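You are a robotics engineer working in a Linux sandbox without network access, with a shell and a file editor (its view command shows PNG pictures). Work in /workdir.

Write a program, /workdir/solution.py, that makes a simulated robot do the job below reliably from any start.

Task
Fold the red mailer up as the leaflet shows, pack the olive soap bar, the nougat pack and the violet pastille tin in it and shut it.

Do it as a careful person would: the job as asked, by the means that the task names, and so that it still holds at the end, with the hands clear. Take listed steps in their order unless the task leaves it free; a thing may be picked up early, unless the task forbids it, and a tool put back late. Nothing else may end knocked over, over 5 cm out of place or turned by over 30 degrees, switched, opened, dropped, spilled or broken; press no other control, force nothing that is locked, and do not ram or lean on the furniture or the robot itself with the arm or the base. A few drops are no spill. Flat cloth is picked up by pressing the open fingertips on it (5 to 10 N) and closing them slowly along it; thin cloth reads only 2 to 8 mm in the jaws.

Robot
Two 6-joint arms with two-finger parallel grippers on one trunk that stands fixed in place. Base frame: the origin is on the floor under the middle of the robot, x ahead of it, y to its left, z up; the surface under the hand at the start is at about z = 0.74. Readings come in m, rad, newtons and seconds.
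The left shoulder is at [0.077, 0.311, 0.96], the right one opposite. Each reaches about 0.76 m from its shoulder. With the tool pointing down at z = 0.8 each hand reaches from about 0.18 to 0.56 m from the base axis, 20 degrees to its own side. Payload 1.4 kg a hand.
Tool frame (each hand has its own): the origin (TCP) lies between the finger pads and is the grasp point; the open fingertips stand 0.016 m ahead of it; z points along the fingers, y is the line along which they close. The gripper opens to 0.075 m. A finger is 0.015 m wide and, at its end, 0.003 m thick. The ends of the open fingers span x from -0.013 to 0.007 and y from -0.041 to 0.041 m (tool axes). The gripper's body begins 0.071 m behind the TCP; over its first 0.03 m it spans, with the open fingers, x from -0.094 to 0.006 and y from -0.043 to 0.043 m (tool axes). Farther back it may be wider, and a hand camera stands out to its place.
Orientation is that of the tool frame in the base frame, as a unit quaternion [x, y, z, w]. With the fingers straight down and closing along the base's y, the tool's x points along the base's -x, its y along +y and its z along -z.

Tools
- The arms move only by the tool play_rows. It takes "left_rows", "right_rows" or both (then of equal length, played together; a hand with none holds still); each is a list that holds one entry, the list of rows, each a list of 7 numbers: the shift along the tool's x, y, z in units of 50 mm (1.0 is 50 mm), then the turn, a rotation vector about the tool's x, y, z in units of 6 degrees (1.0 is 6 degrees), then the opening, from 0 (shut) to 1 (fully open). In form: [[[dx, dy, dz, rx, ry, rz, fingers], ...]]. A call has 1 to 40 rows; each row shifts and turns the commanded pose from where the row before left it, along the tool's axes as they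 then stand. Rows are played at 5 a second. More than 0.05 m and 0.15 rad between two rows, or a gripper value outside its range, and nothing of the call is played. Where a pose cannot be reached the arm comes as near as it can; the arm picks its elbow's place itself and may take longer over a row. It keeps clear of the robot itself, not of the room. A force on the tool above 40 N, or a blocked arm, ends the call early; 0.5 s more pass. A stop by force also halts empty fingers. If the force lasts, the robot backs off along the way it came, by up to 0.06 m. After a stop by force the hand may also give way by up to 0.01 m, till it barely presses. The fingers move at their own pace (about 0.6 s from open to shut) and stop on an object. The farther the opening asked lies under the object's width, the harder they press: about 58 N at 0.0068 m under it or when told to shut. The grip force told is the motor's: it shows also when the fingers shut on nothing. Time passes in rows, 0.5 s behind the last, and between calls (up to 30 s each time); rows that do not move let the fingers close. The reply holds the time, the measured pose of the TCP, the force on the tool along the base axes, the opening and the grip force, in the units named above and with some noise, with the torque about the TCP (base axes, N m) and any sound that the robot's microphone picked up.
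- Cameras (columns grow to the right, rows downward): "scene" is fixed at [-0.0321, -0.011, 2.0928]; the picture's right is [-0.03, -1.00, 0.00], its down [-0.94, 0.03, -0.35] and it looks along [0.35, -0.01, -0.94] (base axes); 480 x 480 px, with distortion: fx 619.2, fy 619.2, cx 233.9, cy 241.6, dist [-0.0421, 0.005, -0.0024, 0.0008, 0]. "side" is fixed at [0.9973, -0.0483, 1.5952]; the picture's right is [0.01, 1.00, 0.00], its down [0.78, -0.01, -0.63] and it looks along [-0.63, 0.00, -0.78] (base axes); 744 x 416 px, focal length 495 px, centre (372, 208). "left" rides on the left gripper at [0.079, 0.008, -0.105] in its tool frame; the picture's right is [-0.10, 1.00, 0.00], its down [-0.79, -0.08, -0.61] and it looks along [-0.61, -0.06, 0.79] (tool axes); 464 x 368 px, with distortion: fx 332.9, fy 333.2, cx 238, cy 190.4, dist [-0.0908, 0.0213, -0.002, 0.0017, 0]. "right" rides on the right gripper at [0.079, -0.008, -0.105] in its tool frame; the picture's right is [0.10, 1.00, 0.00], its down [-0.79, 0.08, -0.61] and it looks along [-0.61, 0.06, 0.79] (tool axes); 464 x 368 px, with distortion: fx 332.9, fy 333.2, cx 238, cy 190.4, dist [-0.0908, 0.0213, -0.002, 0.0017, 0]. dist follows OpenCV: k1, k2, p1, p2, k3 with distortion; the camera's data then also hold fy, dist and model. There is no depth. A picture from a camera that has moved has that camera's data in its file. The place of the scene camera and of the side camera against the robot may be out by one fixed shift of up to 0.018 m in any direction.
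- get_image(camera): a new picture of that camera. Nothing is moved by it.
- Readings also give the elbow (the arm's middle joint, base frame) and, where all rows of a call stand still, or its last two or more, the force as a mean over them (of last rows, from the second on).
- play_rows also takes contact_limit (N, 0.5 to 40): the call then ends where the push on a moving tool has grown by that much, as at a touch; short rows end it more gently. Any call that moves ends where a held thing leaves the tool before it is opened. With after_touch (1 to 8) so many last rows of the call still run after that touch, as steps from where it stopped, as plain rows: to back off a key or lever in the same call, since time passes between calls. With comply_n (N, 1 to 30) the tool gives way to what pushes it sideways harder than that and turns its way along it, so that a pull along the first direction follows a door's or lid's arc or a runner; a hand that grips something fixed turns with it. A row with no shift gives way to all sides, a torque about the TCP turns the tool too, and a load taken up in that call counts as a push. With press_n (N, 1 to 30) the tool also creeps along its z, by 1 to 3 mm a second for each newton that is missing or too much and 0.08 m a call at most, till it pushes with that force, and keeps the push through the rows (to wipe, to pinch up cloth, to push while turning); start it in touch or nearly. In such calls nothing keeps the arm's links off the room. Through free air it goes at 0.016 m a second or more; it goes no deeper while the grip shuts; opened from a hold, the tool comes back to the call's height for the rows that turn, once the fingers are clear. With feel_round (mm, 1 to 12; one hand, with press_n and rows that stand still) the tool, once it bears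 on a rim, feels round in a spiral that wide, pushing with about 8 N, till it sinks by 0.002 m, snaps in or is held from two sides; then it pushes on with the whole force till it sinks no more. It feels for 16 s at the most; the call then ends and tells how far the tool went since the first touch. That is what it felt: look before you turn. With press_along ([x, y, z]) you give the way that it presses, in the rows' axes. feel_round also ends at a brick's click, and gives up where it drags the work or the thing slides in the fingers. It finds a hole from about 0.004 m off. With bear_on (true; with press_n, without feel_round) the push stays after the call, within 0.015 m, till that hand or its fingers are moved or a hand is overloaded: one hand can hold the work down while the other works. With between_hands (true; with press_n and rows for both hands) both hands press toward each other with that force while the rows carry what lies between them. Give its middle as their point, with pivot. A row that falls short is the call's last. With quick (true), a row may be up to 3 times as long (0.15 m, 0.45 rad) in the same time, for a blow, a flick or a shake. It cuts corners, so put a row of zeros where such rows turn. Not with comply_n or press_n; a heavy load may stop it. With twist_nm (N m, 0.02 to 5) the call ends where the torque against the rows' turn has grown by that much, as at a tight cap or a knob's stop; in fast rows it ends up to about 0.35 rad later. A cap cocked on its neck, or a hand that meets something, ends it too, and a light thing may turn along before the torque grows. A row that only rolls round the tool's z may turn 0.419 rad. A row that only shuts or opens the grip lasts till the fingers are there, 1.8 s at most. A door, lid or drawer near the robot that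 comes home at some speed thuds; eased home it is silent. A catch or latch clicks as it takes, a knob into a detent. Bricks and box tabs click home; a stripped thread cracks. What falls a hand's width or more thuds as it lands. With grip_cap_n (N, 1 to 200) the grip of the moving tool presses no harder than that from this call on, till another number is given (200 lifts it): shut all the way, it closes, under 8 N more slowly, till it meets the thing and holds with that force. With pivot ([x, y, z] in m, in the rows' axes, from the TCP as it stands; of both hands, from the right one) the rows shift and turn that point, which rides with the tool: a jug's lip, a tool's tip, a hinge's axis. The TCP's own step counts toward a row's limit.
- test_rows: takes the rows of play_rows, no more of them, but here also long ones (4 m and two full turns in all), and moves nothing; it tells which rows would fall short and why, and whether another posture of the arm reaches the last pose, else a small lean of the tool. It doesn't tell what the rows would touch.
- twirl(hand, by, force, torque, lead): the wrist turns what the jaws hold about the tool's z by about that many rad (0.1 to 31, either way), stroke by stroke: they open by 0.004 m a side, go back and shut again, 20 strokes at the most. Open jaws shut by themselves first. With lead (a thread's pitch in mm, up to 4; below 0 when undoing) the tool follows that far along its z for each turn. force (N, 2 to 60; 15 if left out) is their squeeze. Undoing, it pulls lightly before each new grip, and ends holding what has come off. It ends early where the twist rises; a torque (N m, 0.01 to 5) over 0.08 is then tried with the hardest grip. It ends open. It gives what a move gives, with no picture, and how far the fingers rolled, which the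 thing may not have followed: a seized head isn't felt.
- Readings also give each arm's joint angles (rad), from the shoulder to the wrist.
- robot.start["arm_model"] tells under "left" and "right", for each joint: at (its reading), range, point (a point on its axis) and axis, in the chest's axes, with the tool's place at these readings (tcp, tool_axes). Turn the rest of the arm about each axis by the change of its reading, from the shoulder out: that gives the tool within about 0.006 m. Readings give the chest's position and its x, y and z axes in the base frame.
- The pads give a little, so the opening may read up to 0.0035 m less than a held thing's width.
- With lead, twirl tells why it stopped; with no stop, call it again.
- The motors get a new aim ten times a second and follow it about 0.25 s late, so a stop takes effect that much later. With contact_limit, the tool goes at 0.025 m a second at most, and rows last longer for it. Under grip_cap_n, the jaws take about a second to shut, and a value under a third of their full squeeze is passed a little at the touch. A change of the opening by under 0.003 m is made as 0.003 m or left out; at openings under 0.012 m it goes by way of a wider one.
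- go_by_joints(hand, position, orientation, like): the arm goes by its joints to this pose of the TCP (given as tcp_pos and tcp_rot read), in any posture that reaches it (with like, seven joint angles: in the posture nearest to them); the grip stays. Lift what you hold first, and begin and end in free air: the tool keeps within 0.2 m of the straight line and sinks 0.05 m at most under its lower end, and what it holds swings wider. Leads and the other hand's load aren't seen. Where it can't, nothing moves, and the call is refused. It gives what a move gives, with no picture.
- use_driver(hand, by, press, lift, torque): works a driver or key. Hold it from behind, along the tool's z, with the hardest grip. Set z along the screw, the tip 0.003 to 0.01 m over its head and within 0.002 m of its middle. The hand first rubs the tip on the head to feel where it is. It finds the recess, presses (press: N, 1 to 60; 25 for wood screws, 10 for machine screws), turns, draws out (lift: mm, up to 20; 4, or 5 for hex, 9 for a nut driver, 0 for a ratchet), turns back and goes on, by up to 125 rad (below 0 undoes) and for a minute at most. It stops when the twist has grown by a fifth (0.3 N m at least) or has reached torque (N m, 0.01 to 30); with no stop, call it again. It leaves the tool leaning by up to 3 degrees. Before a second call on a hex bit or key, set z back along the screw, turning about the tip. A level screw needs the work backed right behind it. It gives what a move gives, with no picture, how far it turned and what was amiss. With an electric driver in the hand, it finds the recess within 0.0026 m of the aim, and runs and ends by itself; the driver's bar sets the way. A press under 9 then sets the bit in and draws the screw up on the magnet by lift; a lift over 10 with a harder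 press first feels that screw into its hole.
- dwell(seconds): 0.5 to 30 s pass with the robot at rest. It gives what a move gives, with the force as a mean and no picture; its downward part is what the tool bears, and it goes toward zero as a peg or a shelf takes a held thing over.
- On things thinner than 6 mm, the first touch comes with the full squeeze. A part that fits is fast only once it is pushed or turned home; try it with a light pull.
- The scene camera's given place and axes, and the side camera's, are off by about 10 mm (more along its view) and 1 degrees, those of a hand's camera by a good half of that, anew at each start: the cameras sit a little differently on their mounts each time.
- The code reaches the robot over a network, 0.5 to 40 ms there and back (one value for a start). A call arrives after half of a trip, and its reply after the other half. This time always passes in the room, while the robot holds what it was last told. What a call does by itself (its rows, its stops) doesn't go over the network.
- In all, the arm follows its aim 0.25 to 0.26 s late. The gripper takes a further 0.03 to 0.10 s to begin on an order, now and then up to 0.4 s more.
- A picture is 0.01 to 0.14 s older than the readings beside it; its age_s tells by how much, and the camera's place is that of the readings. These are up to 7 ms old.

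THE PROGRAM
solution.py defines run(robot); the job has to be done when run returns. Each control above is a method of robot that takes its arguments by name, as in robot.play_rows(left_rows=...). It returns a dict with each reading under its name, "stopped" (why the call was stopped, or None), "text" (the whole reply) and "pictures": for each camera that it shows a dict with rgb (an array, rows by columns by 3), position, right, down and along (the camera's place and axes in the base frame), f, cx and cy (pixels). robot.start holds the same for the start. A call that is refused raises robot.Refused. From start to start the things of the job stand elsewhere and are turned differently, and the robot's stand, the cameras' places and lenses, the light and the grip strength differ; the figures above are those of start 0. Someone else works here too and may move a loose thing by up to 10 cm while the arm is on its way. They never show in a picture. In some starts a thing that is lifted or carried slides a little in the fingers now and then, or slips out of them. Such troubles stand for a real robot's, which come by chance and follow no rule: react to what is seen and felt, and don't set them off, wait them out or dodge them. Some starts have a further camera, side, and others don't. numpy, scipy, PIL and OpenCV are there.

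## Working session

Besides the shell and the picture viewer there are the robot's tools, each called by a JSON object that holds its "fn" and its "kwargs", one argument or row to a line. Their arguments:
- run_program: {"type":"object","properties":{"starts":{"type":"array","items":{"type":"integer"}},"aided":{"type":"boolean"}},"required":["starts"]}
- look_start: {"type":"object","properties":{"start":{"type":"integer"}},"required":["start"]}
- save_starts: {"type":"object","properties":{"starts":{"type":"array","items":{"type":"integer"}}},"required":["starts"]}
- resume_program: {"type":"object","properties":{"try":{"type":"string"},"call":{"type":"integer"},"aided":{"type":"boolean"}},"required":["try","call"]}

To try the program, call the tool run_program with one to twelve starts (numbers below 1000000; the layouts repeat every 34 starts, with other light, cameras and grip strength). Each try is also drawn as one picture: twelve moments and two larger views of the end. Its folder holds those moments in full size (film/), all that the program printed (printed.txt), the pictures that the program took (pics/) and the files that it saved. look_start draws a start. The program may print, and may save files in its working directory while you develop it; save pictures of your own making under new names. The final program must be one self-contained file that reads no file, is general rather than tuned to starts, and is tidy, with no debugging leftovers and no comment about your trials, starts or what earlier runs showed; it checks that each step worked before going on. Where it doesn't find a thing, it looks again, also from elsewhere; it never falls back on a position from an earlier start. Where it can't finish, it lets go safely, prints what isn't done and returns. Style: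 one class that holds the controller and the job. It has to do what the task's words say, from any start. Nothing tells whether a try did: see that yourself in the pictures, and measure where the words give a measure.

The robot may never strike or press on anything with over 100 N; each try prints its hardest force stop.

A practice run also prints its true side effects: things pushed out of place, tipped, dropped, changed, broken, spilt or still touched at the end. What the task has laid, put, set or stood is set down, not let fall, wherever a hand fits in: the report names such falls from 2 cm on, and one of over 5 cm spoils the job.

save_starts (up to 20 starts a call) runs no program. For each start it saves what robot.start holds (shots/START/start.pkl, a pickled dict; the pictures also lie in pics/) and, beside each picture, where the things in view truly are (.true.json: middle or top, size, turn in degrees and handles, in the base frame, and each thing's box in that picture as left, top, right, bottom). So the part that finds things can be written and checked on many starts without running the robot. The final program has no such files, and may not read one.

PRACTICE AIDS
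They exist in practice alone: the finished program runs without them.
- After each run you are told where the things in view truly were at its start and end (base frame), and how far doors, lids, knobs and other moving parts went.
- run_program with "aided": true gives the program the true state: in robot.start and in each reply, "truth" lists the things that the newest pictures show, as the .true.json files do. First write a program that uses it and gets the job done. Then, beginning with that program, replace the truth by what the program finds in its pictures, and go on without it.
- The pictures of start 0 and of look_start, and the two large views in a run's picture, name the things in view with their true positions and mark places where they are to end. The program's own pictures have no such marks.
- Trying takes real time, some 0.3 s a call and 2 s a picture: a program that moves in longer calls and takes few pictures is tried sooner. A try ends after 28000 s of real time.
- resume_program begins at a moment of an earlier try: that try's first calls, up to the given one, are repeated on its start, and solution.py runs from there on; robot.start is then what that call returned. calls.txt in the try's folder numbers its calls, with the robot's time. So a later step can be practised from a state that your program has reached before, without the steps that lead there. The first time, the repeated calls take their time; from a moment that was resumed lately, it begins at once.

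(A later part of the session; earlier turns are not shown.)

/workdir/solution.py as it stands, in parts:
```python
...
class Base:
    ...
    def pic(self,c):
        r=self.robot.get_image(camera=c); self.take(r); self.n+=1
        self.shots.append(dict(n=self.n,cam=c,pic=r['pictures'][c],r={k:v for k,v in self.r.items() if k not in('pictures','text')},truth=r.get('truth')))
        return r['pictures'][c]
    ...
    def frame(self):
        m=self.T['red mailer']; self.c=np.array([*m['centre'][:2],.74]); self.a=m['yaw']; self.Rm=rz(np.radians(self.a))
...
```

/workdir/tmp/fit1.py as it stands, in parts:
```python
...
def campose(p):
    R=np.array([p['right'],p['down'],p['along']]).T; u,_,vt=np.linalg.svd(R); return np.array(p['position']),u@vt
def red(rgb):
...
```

View /workdir/tmp/m.png

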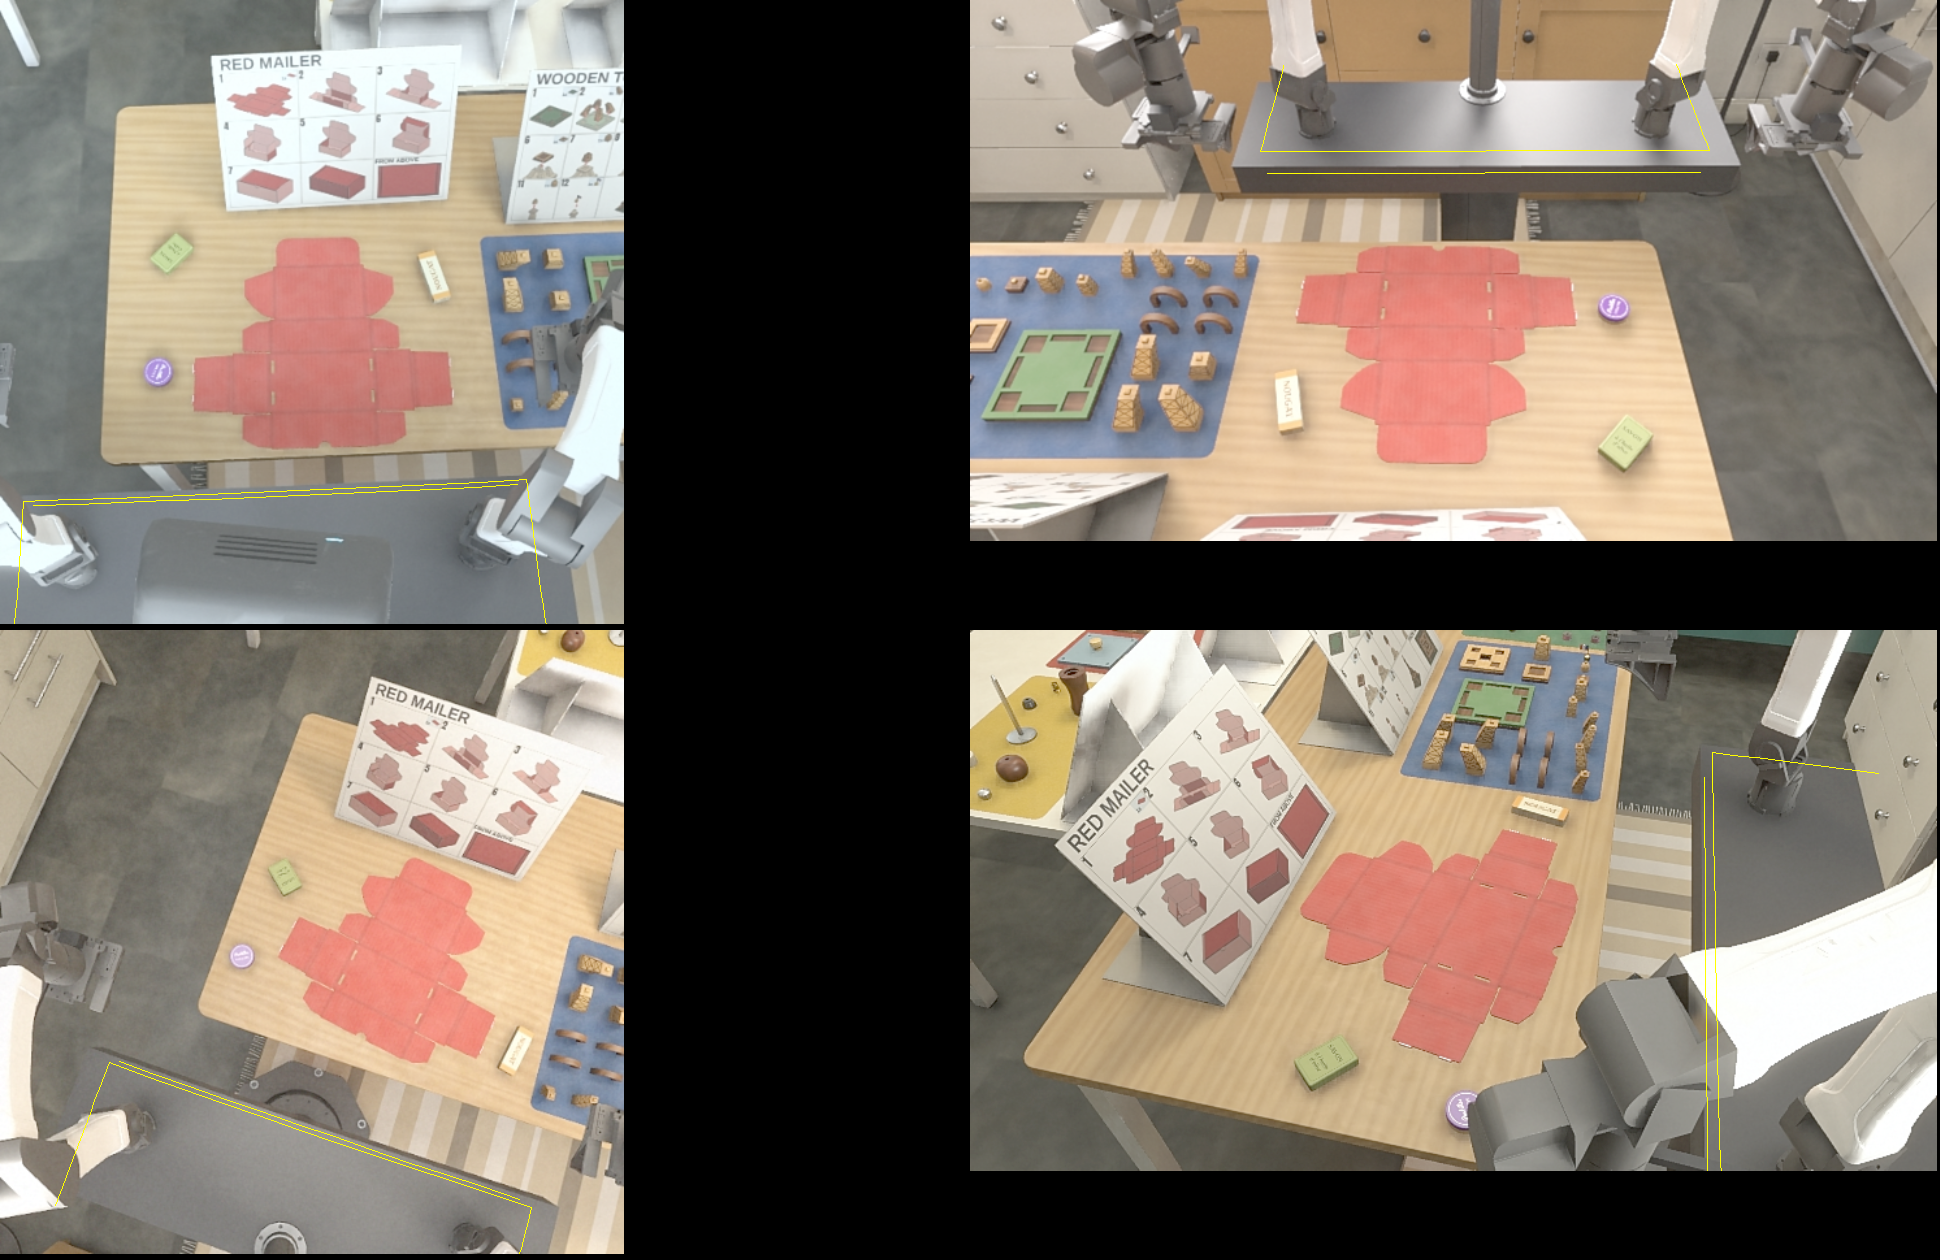

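```bash
cd /workdir; mkdir -p src; cat > src/00_head.py <<'E'
"""Folds the red mailer as its leaflet shows, packs the three goods into it and shuts it.

Places on the mailer are given in its own frame: a runs from the middle of the floor toward the lid, b to the left,
z up from the table. Angles are in degrees unless they are joint angles.
"""
import itertools
import re

import cv2
import numpy as np
from scipy.ndimage import map_coordinates
from scipy.optimize import least_squares
from scipy.spatial.transform import Rotation

TABLE = 0.74
CARD = 0.003
SIDE = {'left': 1.0, 'right': -1.0}
OTHER = {'left': 'right', 'right': 'left'}

# The arm: joint ranges, link masses (kg), and how far each joint gives under load unseen by its motor (rad per N m).
JOINT_LOW = np.array([-2.583, -1.536, 0.035, -1.536, 0.035, -2.059])
JOINT_HIGH = np.array([3.019, 2.059, 3.054, 1.536, 3.107, 2.059])
LINK_MASS = np.array([1.2, 1.0, 0.4, 0.8])
JOINT_GIVE = np.radians([0.0, 0.1, 0.25, 0.2, 0.0, 0.0])
TOOL_DOWN = np.diag([-1.0, 1.0, -1.0])
TIP = np.array([0.001, 0.0, 0.016])
WRIST_TO_TIP = np.array([0.044, 0.0, 0.1663]) + TIP
JAW = 0.075


def turn(axis, degrees):
    """Rotation matrix about an axis, given as 'x', 'y', 'z' or a unit vector."""
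    axis = np.eye(3)['xyz'.index(axis)] if isinstance(axis, str) else np.asarray(axis, float)
    return cv2.Rodrigues(axis * np.radians(degrees))[0]


def spin(vector):
    """Rotation matrix of a rotation vector."""
    return cv2.Rodrigues(np.asarray(vector, float))[0]


def spin_of(matrix):
    """Rotation vector of a rotation matrix."""
    return Rotation.from_matrix(matrix).as_rotvec()


def wrap(degrees, period=360.0):
    return (degrees + period / 2) % period - period / 2


def cutting_pattern():
    """Each panel's parent, the way (a, b) it points from its crease, the crease's place and its outline, in metres."""
    def whole(half):
        return half + [(a, -b) for a, b in reversed(half) if b]

    notch = [(-106.6, 0), (-108.3, 6), (-112.6, 9.6), (-117.2, 10.5)]
    panels = {
        'floor': (None, (0, 0), 0, whole([(-54, 93.3), (54, 93.3)])),
        'front': ('floor', (-1, 0), 54, whole(notch + [(-117.2, 90), (-54, 90)])),
        'back': ('floor', (1, 0), 54, whole([(54, 90), (117, 90)])),
        'lid': ('back', (1, 0), 117, whole([(117, 82), (221.6, 82)])),
        'flap': ('lid', (1, 0), 221.6,
                 whole([(221.6, 77.7), (259, 77.7), (270, 74.2), (277.3, 65.6), (279.5, 56.4)])),
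    }
    ear = [(56.8, 90), (56.8, 136), (61, 140.1), (99.3, 140.1), (113.6, 114.8), (115.2, 90)]
    halves = {
        'front ear': ('front', 90, [(-a, b) for a, b in ear]),
        'back ear': ('back', 90, ear),
        'outer': ('floor', 93.3, [(-55.8, 93.3), (-55.8, 157.5), (55.8, 157.5), (55.8, 93.3)]),
        'top': ('{} outer', 156.3, [(-51.8, 156.3), (-51.6, 163), (51.6, 163), (51.8, 156.3)]),
        'inner': ('{} top', 163, [(-51.6, 163), (-48.5, 223.8), (48.5, 223.8), (51.6, 163)]),
        'wing': ('lid', 82, [(118.3, 82), (119.7, 90), (124.8, 101), (134, 113.2), (148, 125.8), (164.2, 136.3),
                             (197, 136.3), (216, 82)]),
    }
    for (side, sign), (name, (parent, crease, outline)) in itertools.product(SIDE.items(), halves.items()):
        panels[f'{side} {name}'] = (parent.format(side), (0, sign), crease, [(a, sign * b) for a, b in outline])
    return {name: (parent, np.array([*way, 0.0]), crease / 1000, np.array([(a, b, 0.0) for a, b in outline]) / 1000)
            for name, (parent, way, crease, outline) in panels.items()}


PANELS = cutting_pattern()


class Unfinished(Exception):
    """A step of the job could not be made to work."""


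class MailerJob:
    def __init__(self, robot):
        self.robot = robot
        self.reading = robot.start
        self.offset = {hand: np.zeros(6) for hand in SIDE}
        self.sent = {hand: self.read_pose(hand) for hand in SIDE}
        self.trim = {hand: np.zeros(3) for hand in SIDE}
        self.goal = {hand: (*self.pose(hand), self.reading[f'{hand}_grip_width'] / JAW) for hand in SIDE}
        self.sounds = []
        self.mount = {}
        for name, picture in robot.start['pictures'].items():
            place, axes = self.stated_pose(picture)
            tip, tool = self.read_pose(name) if name in SIDE else (np.zeros(3), np.eye(3))
            self.mount[name] = (tool.T @ (place - tip), tool.T @ axes)
        self.fixed = [name for name in self.mount if name not in SIDE]
        self.box = np.zeros(3)
        self.fold = dict.fromkeys(PANELS, 0.0)
        self.rim = self.rim_points()

E
cat > src/10_arm.py <<'E'
    # ------------------------------------------------------------------ the arms' geometry

    @staticmethod
    def forward(hand, joints):
        """Fingertip, tool axes and the places of shoulder, elbow and both wrist joints at these joint angles."""
        s = SIDE[hand]
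        axes = spin([0, 0, -s * joints[0]])
        shoulder = np.array([0.06, 0.3 * s, 0.96]) + axes @ [0.02, 0, 0]
        axes = axes @ spin([0, joints[1], 0])
        elbow = shoulder + axes @ [0, 0, 0.264]
        axes = axes @ spin([0, joints[2] - np.pi / 2, 0])
        knuckle = elbow + axes @ [0.245, 0, 0.06]
        axes = axes @ spin([0, joints[3] - np.pi / 2, 0])
        wrist = knuckle + axes @ [0, 0, -0.074]
        axes = axes @ spin([s * (joints[4] - np.pi / 2), 0, 0]) @ spin([0, 0, s * joints[5]]) @ TOOL_DOWN
        return wrist + axes @ WRIST_TO_TIP, axes, np.array([shoulder, elbow, knuckle, wrist])

    @staticmethod
    def inverse(hand, tip, axes):
        """Joint angles for a pose, and what is left of the arm's stretch (m; below zero: out of reach)."""
        s = SIDE[hand]
        wrist = tip - axes @ WRIST_TO_TIP - [0.06, 0.3 * s, 0.96]
        swing = np.arctan2(wrist[1], wrist[0])
        rest = spin([0, 0, -swing]) @ axes @ TOOL_DOWN
        pitch = np.arctan2(rest[0, 2], rest[2, 2])
        lean = -np.arcsin(np.clip(rest[1, 2], -1, 1))
        roll = np.arctan2(rest[1, 0], rest[1, 1])
        out = np.hypot(wrist[0], wrist[1]) - 0.02 + 0.074 * np.sin(pitch)
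        up = wrist[2] + 0.074 * np.cos(pitch)
        upper, lower, span = 0.264, np.hypot(0.245, 0.06), np.hypot(out, up)
        bend = np.arccos(np.clip((span ** 2 - upper ** 2 - lower ** 2) / (2 * upper * lower), -1, 1))
        lift = np.arctan2(out, up) - np.arctan2(lower * np.sin(bend), upper + lower * np.cos(bend))
        elbow = bend + np.arctan2(0.06, 0.245)
        joints = np.array([-s * swing, lift, elbow, pitch + np.pi - lift - elbow, np.pi / 2 + s * lean, s * roll])
        return joints, upper + lower - span

    def sag(self, hand, joints):
        """How far the links hang beyond their motors under their own weight."""
        _, axes, chain = self.forward(hand, joints)
        centres = np.vstack([(chain[:-1] + chain[1:]) / 2, chain[3] + axes @ [0.01, 0, 0.06]])
        outward = spin([0, 0, -SIDE[hand] * joints[0]])[:, 0]
        torque = [9.81 * LINK_MASS[i:] @ ((centres[i:] - chain[i]) @ outward) for i in range(3)]
        return JOINT_GIVE * [0, *torque, 0, 0]

    def read_joints(self, hand):
        return np.delete(self.reading[f'{hand}_joint angles'], 2)

    def read_pose(self, hand):
        """The fingertip's pose as the motors tell it."""
        return self.forward(hand, self.read_joints(hand))[:2]

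    def true_joints(self, hand, read):
        return read + self.offset[hand] + self.sag(hand, read)

    def pose(self, hand):
        """Where the fingertip truly is."""
        return self.forward(hand, self.true_joints(hand, self.read_joints(hand)))[:2]

    def motor_joints(self, hand, tip, axes):
        """The motors' angles that bring the fingertip truly to a pose, and the least room (rad) to any limit."""
        joints, stretch = self.inverse(hand, tip, axes)
        joints = joints - self.offset[hand] - self.sag(hand, joints)
        elbow_room = joints[2] - np.arctan2(0.06, 0.245) - 0.2 if stretch > 0 else -0.2 + 10 * stretch
        return joints, min((joints - JOINT_LOW).min(), (JOINT_HIGH - joints).min(), elbow_room)

    # ------------------------------------------------------------------ moving

    def take(self, reply):
        if 'left_tcp_pos' in reply:
            self.reading = reply
        self.sounds += re.findall(r'(?im)^.*(?:click|thud).*$', reply['text'])
        return reply

    def force(self, hand):
        return np.array(self.reading[f'{hand}_ft_force'])

    def width(self, hand):
        return self.reading[f'{hand}_grip_width']

    def wait(self, seconds):
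        self.take(self.robot.dwell(seconds=seconds))

    def row(self, hand, tip, axes, opening):
        """One row of play_rows that takes the command on to a true pose."""
        was_tip, was_axes = self.sent[hand]
        tip, axes, _ = self.forward(hand, self.motor_joints(hand, tip + self.trim[hand], axes)[0])
        self.sent[hand] = (tip, axes)
        shift = was_axes.T @ (tip - axes @ TIP - was_tip + was_axes @ TIP)
        return [*(shift / 0.05).tolist(), *(np.degrees(spin_of(was_axes.T @ axes)) / 6).tolist(),
                float(np.clip(opening, 0, 1))]

    def play(self, paths, **options):
        """Plays a list of poses (tip, axes, opening) for each hand, one a row. False if the robot stopped early."""
        count = max(map(len, paths.values()))
        paths = {hand: path + path[-1:] * (count - len(path)) for hand, path in paths.items()}
        for first in range(0, count, 40):
            part = {hand: path[first:first + 40] for hand, path in paths.items()}
            rows = {f'{hand}_rows': [[self.row(hand, *pose) for pose in path]] for hand, path in part.items()}
            reply = self.take(self.robot.play_rows(**rows, **options))
            for hand, path in part.items():
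                self.goal[hand] = path[-1]
            if reply['stopped']:
                for hand in part:
                    self.sent[hand] = self.read_pose(hand)
                    self.goal[hand] = (*self.pose(hand), self.goal[hand][2])
                return False
        return True

    def line(self, hand, way, step=0.02, swing=6.0):
        """Poses along straight lines through the way's poses; None, or a part left out, keeps what was."""
        tip, axes, opening = self.goal[hand]
        path = []
        for pose in way:
            to_tip, to_axes, to_opening = (old if new is None else new
                                           for old, new in itertools.zip_longest((tip, axes, opening), pose))
            rotation = spin_of(axes.T @ to_axes)
            count = int(np.ceil(max(np.linalg.norm(to_tip - tip) / step,
                                    np.degrees(np.linalg.norm(rotation)) / swing, 1) - 1e-6))
            path += [(tip + (to_tip - tip) * t, axes @ spin(rotation * t), opening + (to_opening - opening) * t)
                     for t in np.arange(1, count + 1) / count]
            tip, axes, opening = np.array(to_tip, float), to_axes, to_opening
        return path

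    def move(self, hand, *way, step=0.02, **options):
        return self.play({hand: self.line(hand, way, step)}, **options)

    def shift(self, hand, by, step=0.02):
        return self.move(hand, (self.goal[hand][0] + by,), step=step)

    def grip(self, hand, opening, **options):
        return self.play({hand: [(*self.goal[hand][:2], opening)] * 2}, **options)

    def sweep(self, hand, start, end):
        """Poses between two, evenly in the joints, so that no joint passes its limit on the way."""
        first, last = (self.inverse(hand, *pose[:2])[0] for pose in (start, end))
        count = int(max(np.abs(last - first).sum() / 0.13, np.linalg.norm(end[0] - start[0]) / 0.03)) + 1
        while True:
            path = [(*self.forward(hand, first + (last - first) * t)[:2], start[2] + (end[2] - start[2]) * t)
                    for t in np.linspace(0, 1, count + 1)]
            worst = max(max(np.linalg.norm(b[0] - a[0]) / 0.04, np.linalg.norm(spin_of(a[1].T @ b[1])) / 0.13)
                        for a, b in zip(path, path[1:]))
            fewest = int(np.ceil(count * worst - 1e-6))
            if fewest == count or fewest < 1 or count - 2 <= fewest < count:
                return path[1:]
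            count = fewest

    def settle(self, hand, within=0.0012):
        """In free air: trims the command till the hand has truly come to its goal."""
        for _ in range(3):
            miss = self.goal[hand][0] - self.pose(hand)[0]
            if np.linalg.norm(miss) < within or np.linalg.norm(miss) > 0.025:
                return
            self.trim[hand] = np.clip(self.trim[hand] + miss, -0.015, 0.015)
            self.play({hand: [self.goal[hand]]})

    def park(self, *hands):
        self.play({hand: self.sweep(hand, self.goal[hand],
                                    (np.array([0.25, 0.44 * SIDE[hand], 0.97]), TOOL_DOWN, 1.0))
                   for hand in hands})

E
cat > src/20_see.py <<'E'
    # ------------------------------------------------------------------ the mailer's model

    @staticmethod
    def rim_points():
        """For each panel, points along its outline with the way out of the panel at each."""
        rim = {}
        for name, (_, _, _, outline) in PANELS.items():
            sense = np.sign(cv2.contourArea(outline[:, :2].astype('f'), oriented=True))
            points, ways = [], []
            for a, b in zip(outline, np.roll(outline, -1, axis=0)):
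                length = np.linalg.norm(b - a)
                count = max(1, int(length / 0.004) - 1)
                points += [a + (b - a) * (i + 1) / (count + 1) for i in range(count)]
                ways += [sense * np.cross(b - a, [0, 0, 1]) / length] * count
            rim[name] = (np.array(points), np.array(ways))
        return rim

    def frames(self, box=None, fold=None):
        """For each panel, the rotation and shift that take points of the flat pattern to where they are."""
        box = self.box if box is None else box
        fold = fold or self.fold
        frames = {}
        for name, (parent, way, crease, _) in PANELS.items():
            if parent is None:
                frames[name] = (turn('z', box[2]), np.array([box[0], box[1], TABLE + CARD / 2]))
            else:
                axes, origin = frames[parent]
                bend = turn([way[1], -way[0], 0], fold[name])
                frames[name] = (axes @ bend, origin + axes @ (crease * (way - bend @ way)))
        return frames

    def at(self, a, b, z):
        """A place of the mailer's frame in the base frame."""
        return np.array([self.box[0], self.box[1], TABLE]) + turn('z', self.box[2]) @ [a, b, z]

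    # ------------------------------------------------------------------ pictures

    @staticmethod
    def stated_pose(picture):
        u, _, v = np.linalg.svd(np.array([picture['right'], picture['down'], picture['along']]).T)
        return np.array(picture['position']), u @ v

    def view(self, name, picture):
        """A picture with its camera's true pose and its colours as log ratios, which shade hardly changes."""
        light = cv2.GaussianBlur(picture['rgb'].astype('f'), (0, 0), 0.6) + 4
        red_green, green_blue = np.log(light[..., 0] / light[..., 1]), np.log(light[..., 1] / light[..., 2])
        view = dict(picture, name=name, light=light, red_green=red_green, green_blue=green_blue,
                    red=(red_green > 0.56) & (red_green - green_blue > 0.3) & (green_blue > -0.2),
                    wood=(red_green > 0.08) & (red_green < 0.5) & (green_blue > np.maximum(0.24, red_green - 0.03)),
                    joints=self.read_joints(name) if name in SIDE else None)
        self.place_camera(view)
        return view

    def place_camera(self, view):
        name = view['name']
        tip, tool = (self.forward(name, self.true_joints(name, view['joints']))[:2] if name in SIDE
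                     else (np.zeros(3), np.eye(3)))
        view['place'], view['axes'] = tip + tool @ self.mount[name][0], tool @ self.mount[name][1]

    def look(self, name):
        return self.view(name, self.take(self.robot.get_image(camera=name))['pictures'][name])

    @staticmethod
    def project(view, points, pose=None):
        """Pixels of points; those behind the camera or far to its side come out well off the picture."""
        place, axes = pose or (view['place'], view['axes'])
        seen = (points - place) @ axes
        depth = np.maximum(seen[..., 2], 0.005)
        x, y = np.clip(seen[..., 0] / depth, -5, 5), np.clip(seen[..., 1] / depth, -5, 5)
        k1, k2, p1, p2, k3 = view.get('dist', np.zeros(5))
        r2 = np.minimum(x * x + y * y, 1.5)
        radial = 1 + r2 * (k1 + r2 * (k2 + r2 * k3))
        x, y = x * radial + 2 * p1 * x * y + p2 * (r2 + 2 * x * x), y * radial + p1 * (r2 + 2 * y * y) + 2 * p2 * x * y
        return np.stack([view['f'] * x + view['cx'], view.get('fy', view['f']) * y + view['cy']], axis=-1)

    @staticmethod
    def sample(image, pixels):
        return map_coordinates(image.astype('f', copy=False), [pixels[..., 1], pixels[..., 0]], order=1)

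    def from_above(self, view, image, xs, ys, height=0.0):
        """An image of the view laid out on a level plane, rows along x and columns along y."""
        x, y = np.meshgrid(xs, ys, indexing='ij')
        return self.sample(image, self.project(view, np.stack([x, y, np.full_like(x, TABLE + height)], axis=-1)))

    def silhouette(self, view, frames):
        mask = np.zeros(view['red'].shape, 'u1')
        for name, (axes, origin) in frames.items():
            pixels = self.project(view, self.rim[name][0] @ axes.T + origin)
            cv2.fillPoly(mask, [np.round(pixels * 8).astype('i')], 1, shift=3)
            cv2.fillPoly(mask, [np.round(self.project(view, PANELS[name][3] @ axes.T + origin) * 8).astype('i')], 1,
                         shift=3)
        return mask

    def edges(self, view, frames, reach):
        """Matches the model's outline with the nearest places, within reach pixels, where red gives way to table.

        Gives each match's panel, its point in the flat pattern, the pixel found and the edge's normal there."""
        names, flat, points, out = [], [], [], []
        for index, (name, (axes, origin)) in enumerate(frames.items()):
            rim, ways = self.rim[name]
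            face = rim + [0, 0, np.sign((view['place'] - origin) @ axes[:, 2]) * CARD / 2]
            names.append(np.full(len(rim), index))
            flat.append(face)
            points.append(face @ axes.T + origin)
            out.append(np.stack([ways @ axes.T, np.cross(ways, [0, 0, 1]) @ axes.T], axis=1))
        names, flat, points, out = map(np.concatenate, (names, flat, points, out))
        pixels = self.project(view, points)
        across, along = (self.project(view, points + 0.001 * out[:, i]) - pixels for i in (0, 1))
        normal = along[:, ::-1] * [1, -1] / (np.linalg.norm(along, axis=1)[:, None] + 1e-9)
        normal *= np.sign((normal * across).sum(axis=1))[:, None]
        mask = self.silhouette(view, frames)
        keep = ((pixels > 3) & (pixels < np.array(mask.shape[::-1]) - 4)).all(axis=1)
        keep &= (self.sample(mask, pixels + 3 * normal) < 0.3) & (self.sample(mask, pixels - 3 * normal) > 0.7)
        names, flat, pixels, normal = names[keep], flat[keep], pixels[keep], normal[keep]
        steps = np.arange(-reach - 4, reach + 4.1, 0.5)
        ray = pixels[:, None] + steps[None, :, None] * normal[:, None]
        shade, red, wood = (self.sample(view[key], ray) for key in ('red_green', 'red', 'wood'))
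        drop = shade[:, 6:-10] - shade[:, 10:-6]
        score = drop * (red[:, 3:-13] > 0.5) * (np.maximum(wood[:, 12:-4], wood[:, 16:]) > 0.5)
        steps = steps[8:-8]
        best = np.clip((score * (1 - 0.3 * np.abs(steps) / reach)).argmax(axis=1), 1, len(steps) - 2)
        each = np.arange(len(best))
        low, peak, high = (drop[each, best + i] for i in (-1, 0, 1))
        distance = steps[best] + 0.5 * np.clip((low - high) / np.minimum(2 * (low - 2 * peak + high), -1e-6), -1, 1)
        good = score[each, best] > 0.15
        return names[good], flat[good], (pixels + distance[:, None] * normal)[good], normal[good]

    def misfit(self, view, frames, matches, pose=None):
        """How many pixels each matched point of the model lies from its edge."""
        names, flat, pixels, normal = matches
        axes, origin = (np.array(part)[names] for part in zip(*frames.values()))
        points = np.einsum('nij,nj->ni', axes, flat) + origin
        return ((self.project(view, points, pose) - pixels) * normal).sum(axis=1)

    def find_blank(self, views):
        """Place and heading of the flat blank from scratch, and the share of it that shows red there."""
        cell, half = 0.004, 70
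        xs, ys = np.arange(-0.1, 1.1, cell), np.arange(-0.8, 0.8, cell)
        evidence = np.mean([self.from_above(view, view['red'].astype('f') - view['wood'], xs, ys, CARD)
                            for view in views], axis=0).astype('f')
        best = (-np.inf, None)
        for heading in range(-180, 180, 4):
            shape = np.zeros((2 * half + 1,) * 2, 'u1')
            for _, _, _, outline in PANELS.values():
                corners = (outline @ turn('z', heading).T)[:, 1::-1] / cell + half
                cv2.fillPoly(shape, [np.round(corners).astype('i')], 1)
            pattern = 2 * shape.astype('f') - cv2.dilate(shape, np.ones((13, 13), 'u1'))
            _, score, _, (j, i) = cv2.minMaxLoc(cv2.matchTemplate(evidence, pattern, cv2.TM_CCORR))
            if score > best[0]:
                best = (score, np.array([xs[i + half], ys[j + half], heading]),
                        evidence[i:i + 2 * half + 1, j:j + 2 * half + 1][shape > 0].mean())
        return best[1:]

    def fit_camera(self, view, reaches, slack):
        """Moves a view's camera, by about slack (m, rad), till the model fits; gives the fit's information matrix."""
        frames = self.frames()
        start = (view['place'], view['axes'])
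        slack = np.repeat(slack, 3)
        change = np.zeros(6)

        def moved(change):
            return start[0] + change[:3], spin(change[3:]) @ start[1]

        for reach in reaches:
            matches = self.edges(view, frames, reach)
            noise = reach / 5
            change = least_squares(
                lambda x: np.r_[self.robust(self.misfit(view, frames, matches, moved(x)) / noise), x / slack],
                change, x_scale=slack).x
            view['place'], view['axes'] = moved(change)
        error = self.misfit(view, frames, matches)
        slope = np.array([self.misfit(view, frames, matches, moved(change + 1e-6 * unit)) - error
                          for unit in np.eye(6)]) / 1e-6
        close = np.abs(error) < 1
        view['matched'], view['missed'] = close.sum(), (~close).sum()
        return slope[:, close] @ slope[:, close].T / 0.7 ** 2

    @staticmethod
    def robust(error):
        """Residuals whose squares grow only slowly for outliers."""
        return np.sign(error) * np.sqrt(np.log1p(error ** 2))

E
cat > src/30_cal.py <<'E'
    # ------------------------------------------------------------------ calibrating on the flat blank

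    @staticmethod
    def lean(yaw=0.0, pitch=0.0, roll=0.0):
        """Tool axes: at zero the fingers point down and close along y, with the camera toward the robot.

        Pitch points them away from the camera, roll to the left of that."""
        return turn('z', yaw) @ turn('y', -pitch) @ turn('x', roll) @ TOOL_DOWN

    def viewpoints(self, hand, count):
        """Poses as unlike each other as may be from which a hand's camera sees much of the blank."""
        s = SIDE[hand]
        place, axes = self.mount[hand]
        rim = np.vstack([self.rim[name][0] @ frame.T + origin for name, (frame, origin) in self.frames().items()
                         if name not in ('floor', 'back', 'lid')])
        choices = []
        for yaw, (tilt, way), distance, a in itertools.product(
                range(-150, 61, 30), [(0, 0), (35, 0), (35, -50), (35, -100), (55, -100), (35, 60)],
                (0.22, 0.27, 0.32), (-0.02, 0.08)):
            tool = turn([np.sin(np.radians(s * way)), -np.cos(np.radians(way)), 0], tilt) @ self.lean(s * yaw)
            gaze = tool @ [-0.42, 0, 0.91]
            camera = self.at(a, 0, 0) - distance * gaze
            tip = camera - tool @ place
            joints, room = self.motor_joints(hand, tip, tool)
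            seen = (rim - camera) @ tool @ axes
            x, y = seen[:, :2].T / np.maximum(seen[:, 2], 1e-3)
            shown = ((np.abs(x) < 0.65) & (y > -0.55) & (y < np.where(np.abs(x) < 0.2, 0.3, -0.05))).mean()
            if (room > 0.15 and gaze[2] < -0.6 and shown > 0.4 and tip[2] > TABLE + 0.09 and camera[0] > 0.22
                    and camera[2] > TABLE + 0.13 and 0.27 < tip[0] < 0.54 and s * tip[1] > -0.22):
                choices.append((shown, joints, (tip, tool, 1.0)))
        chosen = [max(choices, key=lambda choice: choice[0])] if choices else []
        while 0 < len(chosen) < min(count, len(choices)):
            chosen.append(max(choices, key=lambda choice: choice[0] * min(
                np.linalg.norm((choice[1] - other[1]) * [1, 1, 1, 2, 2, 1]) for other in chosen)))
        route = chosen[:1]
        while len(route) < len(chosen):
            route.append(min((choice for choice in chosen if not any(choice is done for done in route)),
                             key=lambda choice: np.abs(choice[1] - route[-1][1]).max()))
        return [choice[2] for choice in route]

    def fingertips(self, views):
        """Pixels of the two open fingertips, where the pictures of one hand show them against colour."""
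        colour = np.max([view['light'][..., 0] - view['light'][..., 2] for view in views], axis=0)
        grey = (colour < 0.45 * np.median(colour[:150])).astype('u1')
        found = []
        for y in (-0.039, 0.039):
            point = np.array([0.0045, y, 0.0])
            column, line = self.project(views[0], point, self.mount[views[0]['name']]).astype(int)
            window = cv2.morphologyEx(grey[line - 40:line + 50, column - 35:column + 35], cv2.MORPH_OPEN,
                                      np.ones((3, 3), 'u1'))
            lines, columns = np.nonzero(window)
            if len(lines) > 100 and lines.min() > 2:
                found.append((point, np.array([columns[lines < lines.min() + 2].mean() + column - 35,
                                               lines.min() - 0.5 + line - 40])))
        return found

    def solve_calibration(self, shots, stated, tips):
        """Joint offsets, camera mounts and the blank's pose that best explain what the hands' cameras saw.

        A shot is a view, its camera's pose in the blank's frame and the whitener of that pose's error."""
        guess = self.box.copy()
        slack = np.r_[np.tile(np.r_[np.radians([1, 1.5, 1.5, 4, 2, 2.5]), [0.005] * 3, [0.008] * 3], 2), 0.02, 0.02, 2]

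        def apply(x):
            for hand, part in zip(SIDE, x[:24].reshape(2, 12)):
                self.offset[hand] = part[:6]
                self.mount[hand] = (stated[hand][0] + part[6:9], spin(part[9:]) @ stated[hand][1])
            self.box = guess + x[24:]

        def errors(x):
            apply(x)
            heading, found = turn('z', self.box[2]), []
            for view, (place, axes), whitener in shots:
                self.place_camera(view)
                found.append(whitener @ np.r_[heading.T @ (view['place'] - self.at(0, 0, 0)) - place,
                                              spin_of(heading.T @ view['axes'] @ axes.T)])
            for view, point, pixel in tips:
                found.append((self.project(view, point, self.mount[view['name']]) - pixel) / 1.5)
            return np.concatenate(found)

        x = least_squares(lambda x: np.r_[errors(x), x / slack], np.zeros(27), x_scale=slack).x
        x = least_squares(lambda x: np.r_[3 * self.robust(errors(x) / 3), x / slack], x, x_scale=slack).x
        return np.sqrt(np.mean(errors(x) ** 2))

    def shot(self, view, rough):
        """A hand's view of the blank with the camera's pose against it, or None where too little of it shows."""
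        if rough:
            seen, _ = self.find_blank([view])
            if abs(wrap(seen[2] - self.box[2])) < 15:
                back = turn('z', self.box[2] - seen[2])
                view['place'] = self.at(0, 0, 0) + back @ (view['place'] - [seen[0], seen[1], TABLE])
                view['axes'] = back @ view['axes']
        information = self.fit_camera(view, (30, 20, 12, 6, 3, 3), (0.015, 0.06))
        if view['matched'] < 60 or view['missed'] > 0.25 * view['matched']:
            return None
        heading = turn('z', self.box[2])
        both = np.kron(np.eye(2), heading)
        spread = both.T @ np.linalg.inv(information + np.eye(6)) @ both + np.diag([0.0007] * 3 + [0.002] * 3) ** 2
        return (view, (heading.T @ (view['place'] - self.at(0, 0, 0)), heading.T @ view['axes']),
                np.linalg.cholesky(np.linalg.inv(spread)).T)

    def calibrate(self):
        """Finds the blank, and on its known outline the true pose of both arms and of every camera."""
        stated = dict(self.mount)
        self.park(*SIDE)
        fixed = [self.look(name) for name in self.fixed]
        self.box, _ = self.find_blank(fixed)
        shots, tips = [], []
        for hand in SIDE:
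            views = []
            for pose in self.viewpoints(hand, 6):
                self.play({hand: self.sweep(hand, self.goal[hand], pose) + [pose] * 2})
                views.append(self.look(hand))
                shot = self.shot(views[-1], rough=not any(done[0]['name'] == hand for done in shots))
                if shot:
                    shots.append(shot)
                    self.solve_calibration(shots, stated, tips)
            tips += [(views[0], *tip) for tip in self.fingertips(views)]
            self.shift(hand, [0, 0, max(0.0, 0.92 - self.goal[hand][0][2])])
            self.park(hand)
        offsets = dict(self.offset)
        misfit = self.solve_calibration(shots, stated, tips)
        for view in fixed:
            self.fit_camera(view, (20, 12, 6, 3, 3), (0.012, 0.015))
            self.mount[view['name']] = (view['place'], view['axes'])
        return misfit, shots, tips

E
cat > dev/harness.py <<'E'


# ======================= dev harness =======================
import pickle, time, os, traceback
def f3(a): return '['+' '.join('%.4g'%(round(float(x),4)) for x in np.ravel(a))+']'
ABBR={'front wall':'front','back wall':'back','tuck flap':'flap','lid':'lid'}
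for _s in SIDE:
    for _a,_b in (('front ear','front ear'),('back ear','back ear'),('outer wall','outer'),('wall top','top'),('inner wall','inner'),('lid wing','wing')): ABBR[_s+' '+_a]=_s+' '+_b
SHORT={n:(''.join(w[0] for w in n.split()).upper() if ' ' in n else n) for n in PANELS}
class Counting:
    def __init__(s,robot,job,n0): s.r=robot; s.n=n0; s.start=robot.start; s.job=job
    def __getattr__(s,k):
        f=getattr(s.r,k)
        if k=='Refused': return f
        def g(**kw):
            s.n+=1; return f(**kw)
        return g
class Dev(MailerJob):
    def __init__(self,robot,state=None):
        self.logf=open('log.txt','w'); self.T={}; self.fresh=set(); self.states={}; self.views=[]
        super().__init__(Counting(robot,self,0))
        if state:
            self.__dict__.update(state['d']); self.robot.n=state['n']
        self.take(robot.start)
    def log(self,*a):
        self.logf.write('#%d '%self.robot.n+' '.join(f3(x) if isinstance(x,(np.ndarray,list)) else '%.4g'%x if isinstance(x,float) else str(x) for x in a)+'\n'); self.logf.flush()
    def take(self,r):
        k=len(self.sounds); super().take(r); self.fresh=set()
        for t in r.get('truth') or []:
            n=t['name'].replace('red mailer ',''); n=ABBR.get(n,n); self.T[n]=t; self.fresh.add(n)
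        for s in self.sounds[k:]: self.log('   SOUND',s)
        if r.get('stopped') or 'short' in r['text'] or 'near' in r['text']: self.log('   STOP',r.get('stopped'),[l[:200] for l in r['text'].split('\n') if 'short' in l or 'stopped' in l or 'near' in l].__str__())
        return r
    def row(self,hand,tip,axes,opening):
        j,m=self.motor_joints(hand,tip,axes)
        if m<0: self.log('   UNREACH',hand,tip,m,j)
        return super().row(hand,tip,axes,opening)
    def look(self,name):
        v=super().look(name); self.views.append(dict(n=self.robot.n,name=name,pic={k:v[k] for k in v if k not in('light','red_green','green_blue','red','wood')},box=self.box.copy(),fold=dict(self.fold),T=dict(self.T),fresh=set(self.fresh),poses={h:(self.true_joints(h,self.read_joints(h)),self.width(h)) for h in SIDE})); return v
    def mark(self,tag):
        self.states[tag]=pickle.loads(pickle.dumps(dict(n=self.robot.n,d={k:v for k,v in self.__dict__.items() if k not in('robot','logf','states','views','reading','rim')})))
        pickle.dump(self.states,open('states.pkl','wb')); self.log('MARK',tag)
    def save(self): pickle.dump(self.views,open('views.pkl','wb'))
    def local(self,p): return turn('z',-self.box[2])@(p-self.at(0,0,0))
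    def st(self,tag,h):
        p,R=self.pose(h); self.log(tag,h[0],'at',np.round(self.local(p)*1000,1),'err',np.round(turn('z',-self.box[2])@(p-self.goal[h][0])*1000,1),'F',self.force(h),'w',self.width(h)*1000)
    def true_box(self):
        m=self.T['red mailer']; return np.array([*m['centre'][:2],wrap(m['yaw']+90)])
    def ang(self,tag=''):
        if 'red mailer' not in self.T: return
        m=self.T['red mailer']
        self.log('  =',tag,'M',m['centre'],wrap(m['yaw']+90),'t%g'%m['tilt']+('' if 'red mailer' in self.fresh else '?'),' '.join(SHORT[k]+'=%.0f'%t['now']+('' if k in self.fresh else '?') for k,t in sorted(self.T.items()) if k in SHORT and abs(t['now'])>.9))
def run(robot):
    J=Dev(robot,STATE)
    try: experiment(J)
    except Exception: J.log(traceback.format_exc()); print(traceback.format_exc()[-600:])
    J.save()
E
cat > dev/mk.py <<'E'
#!/usr/bin/env python3
# mk.py EXP [RUN TAG]  -> solution.py = src + harness + dev/EXP.py, with the state marked TAG in RUN embedded
import sys,glob,pickle,base64,os
os.chdir('/workdir')
src=''.join(open(f).read() for f in sorted(glob.glob('src/*.py')))
if sys.argv[1]!='final':
    st='None'
    if len(sys.argv)>2:
        run=sorted(glob.glob('runs/*'+sys.argv[2]+'*'))[-1]; s=pickle.load(open(run+'/states.pkl','rb'))[sys.argv[3]]
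        st='pickle.loads(__import__("base64").b64decode(%r))'%base64.b64encode(pickle.dumps(s)); print('resume',os.path.basename(run),'call',s['n'])
    src+=open('dev/harness.py').read()+'STATE='+st+'\n'+open('dev/'+sys.argv[1]+'.py').read()
open('solution.py','w').write(src); compile(src,'solution.py','exec')
E
chmod +x dev/mk.py
cat > dev/x1.py <<'E'
def experiment(J):
    t=time.process_time()
    m,shots,tips=J.calibrate()
    J.log('misfit',m,'shots',str([(s[0]['name'][0],int(s[0]['matched']),int(s[0]['missed'])) for s in shots]),'tips',len(tips),'cpu',time.process_time()-t,'clock',J.reading['clock'])
    for h in SIDE: J.log(h,np.round(np.degrees(J.offset[h]),1),np.round(J.mount[h][0]*1000,1))
    J.log('box',J.box,J.true_box())
    J.mark('cal')
E
dev/mk.py x1; cat > tmp/t1.py <<'E'
import sys,pickle,time; sys.path.insert(0,'/workdir'); import os; os.chdir('/workdir/tmp')
from solution import *
class R: pass
o=pickle.load(open('top.pkl','rb'))
for i in range(0,34):
    r=R(); r.start=pickle.load(open(f'../shots/{i}/start.pkl','rb')); J=MailerJob(r); t=time.time()
    v=J.view('scene',r.start['pictures']['scene']); J.box,sh=J.find_blank([v]); m=o[i]['red mailer']; t1=time.time()-t
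    print(i,np.round(J.box-[*m['centre'][:2],wrap(m['yaw']+90)],3),'%.2f'%sh,[len(J.viewpoints(h,60)) for h in SIDE],'%.1f'%t1)
E
python3 tmp/t1.py
```

```text
0 [-0.012  0.032  1.   ] 0.66 [23, 26] 0.2
1 [-0.021 -0.019  0.   ] 0.65 [34, 22] 0.1
2 [0.018 0.013 2.   ] 0.92 [14, 25] 0.1
3 [ 0.024 -0.015  2.   ] 0.95 [14, 37] 0.1
4 [ 0.017 -0.006  2.   ] 0.73 [23, 24] 0.1
5 [0.004 0.011 2.   ] 0.46 [23, 30] 0.1
6 [-0.017 -0.004  0.   ] 0.95 [22, 26] 0.1
7 [ 0.004  0.005 -1.   ] 0.91 [18, 29] 0.2
8 [-0.018 -0.015  1.   ] 0.69 [33, 19] 0.1
9 [-0.018  0.01  -2.   ] 0.81 [27, 18] 0.1
10 [-0.008 -0.004  0.   ] 0.67 [19, 13] 0.2
11 [-0.019  0.004  1.   ] 0.65 [16, 24] 0.1
12 [ 0.013 -0.017  0.   ] 0.73 [14, 37] 0.1
13 [-0.009 -0.001  1.   ] 0.81 [22, 30] 0.2
14 [ 0.005 -0.02   2.   ] 0.93 [19, 25] 0.2
15 [-0.011  0.018 -1.   ] 0.53 [24, 16] 0.2
16 [ 0.013 -0.015  2.   ] 0.64 [22, 18] 0.1
17 [0.015 0.01  1.   ] 0.56 [19, 20] 0.1
18 [0.003 0.01  1.   ] 0.87 [26, 24] 0.2
19 [0.006 0.011 1.   ] 0.62 [19, 26] 0.1
20 [ 0.005 -0.019  1.   ] 0.59 [23, 27] 0.1
21 [0.007 0.003 0.   ] 0.68 [13, 22] 0.1
22 [-0.017  0.013  1.   ] 0.83 [20, 29] 0.1
23 [-0.015  0.001  0.   ] 0.61 [22, 22] 0.1
24 [0.009 0.002 0.   ] 0.65 [17, 32] 0.2
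25 [-0.013 -0.009  0.   ] 0.65 [22, 30] 0.1
26 [ 0.005  0.003 -1.   ] 0.61 [19, 33] 0.2
27 [ 0.008 -0.004 -2.   ] 0.68 [21, 22] 0.2
28 [-0.017  0.004 -2.   ] 0.72 [21, 24] 0.1
29 [-0.001 -0.009 -1.   ] 0.76 [21, 18] 0.1
30 [-0.017 -0.02  -1.   ] 0.88 [19, 30] 0.1
31 [-0.009  0.008  0.   ] 0.79 [24, 31] 0.1
32 [0.004 0.01  1.   ] 0.76 [33, 24] 0.1
33 [ 0.016 -0.007  0.   ] 0.95 [23, 21] 0.1
```

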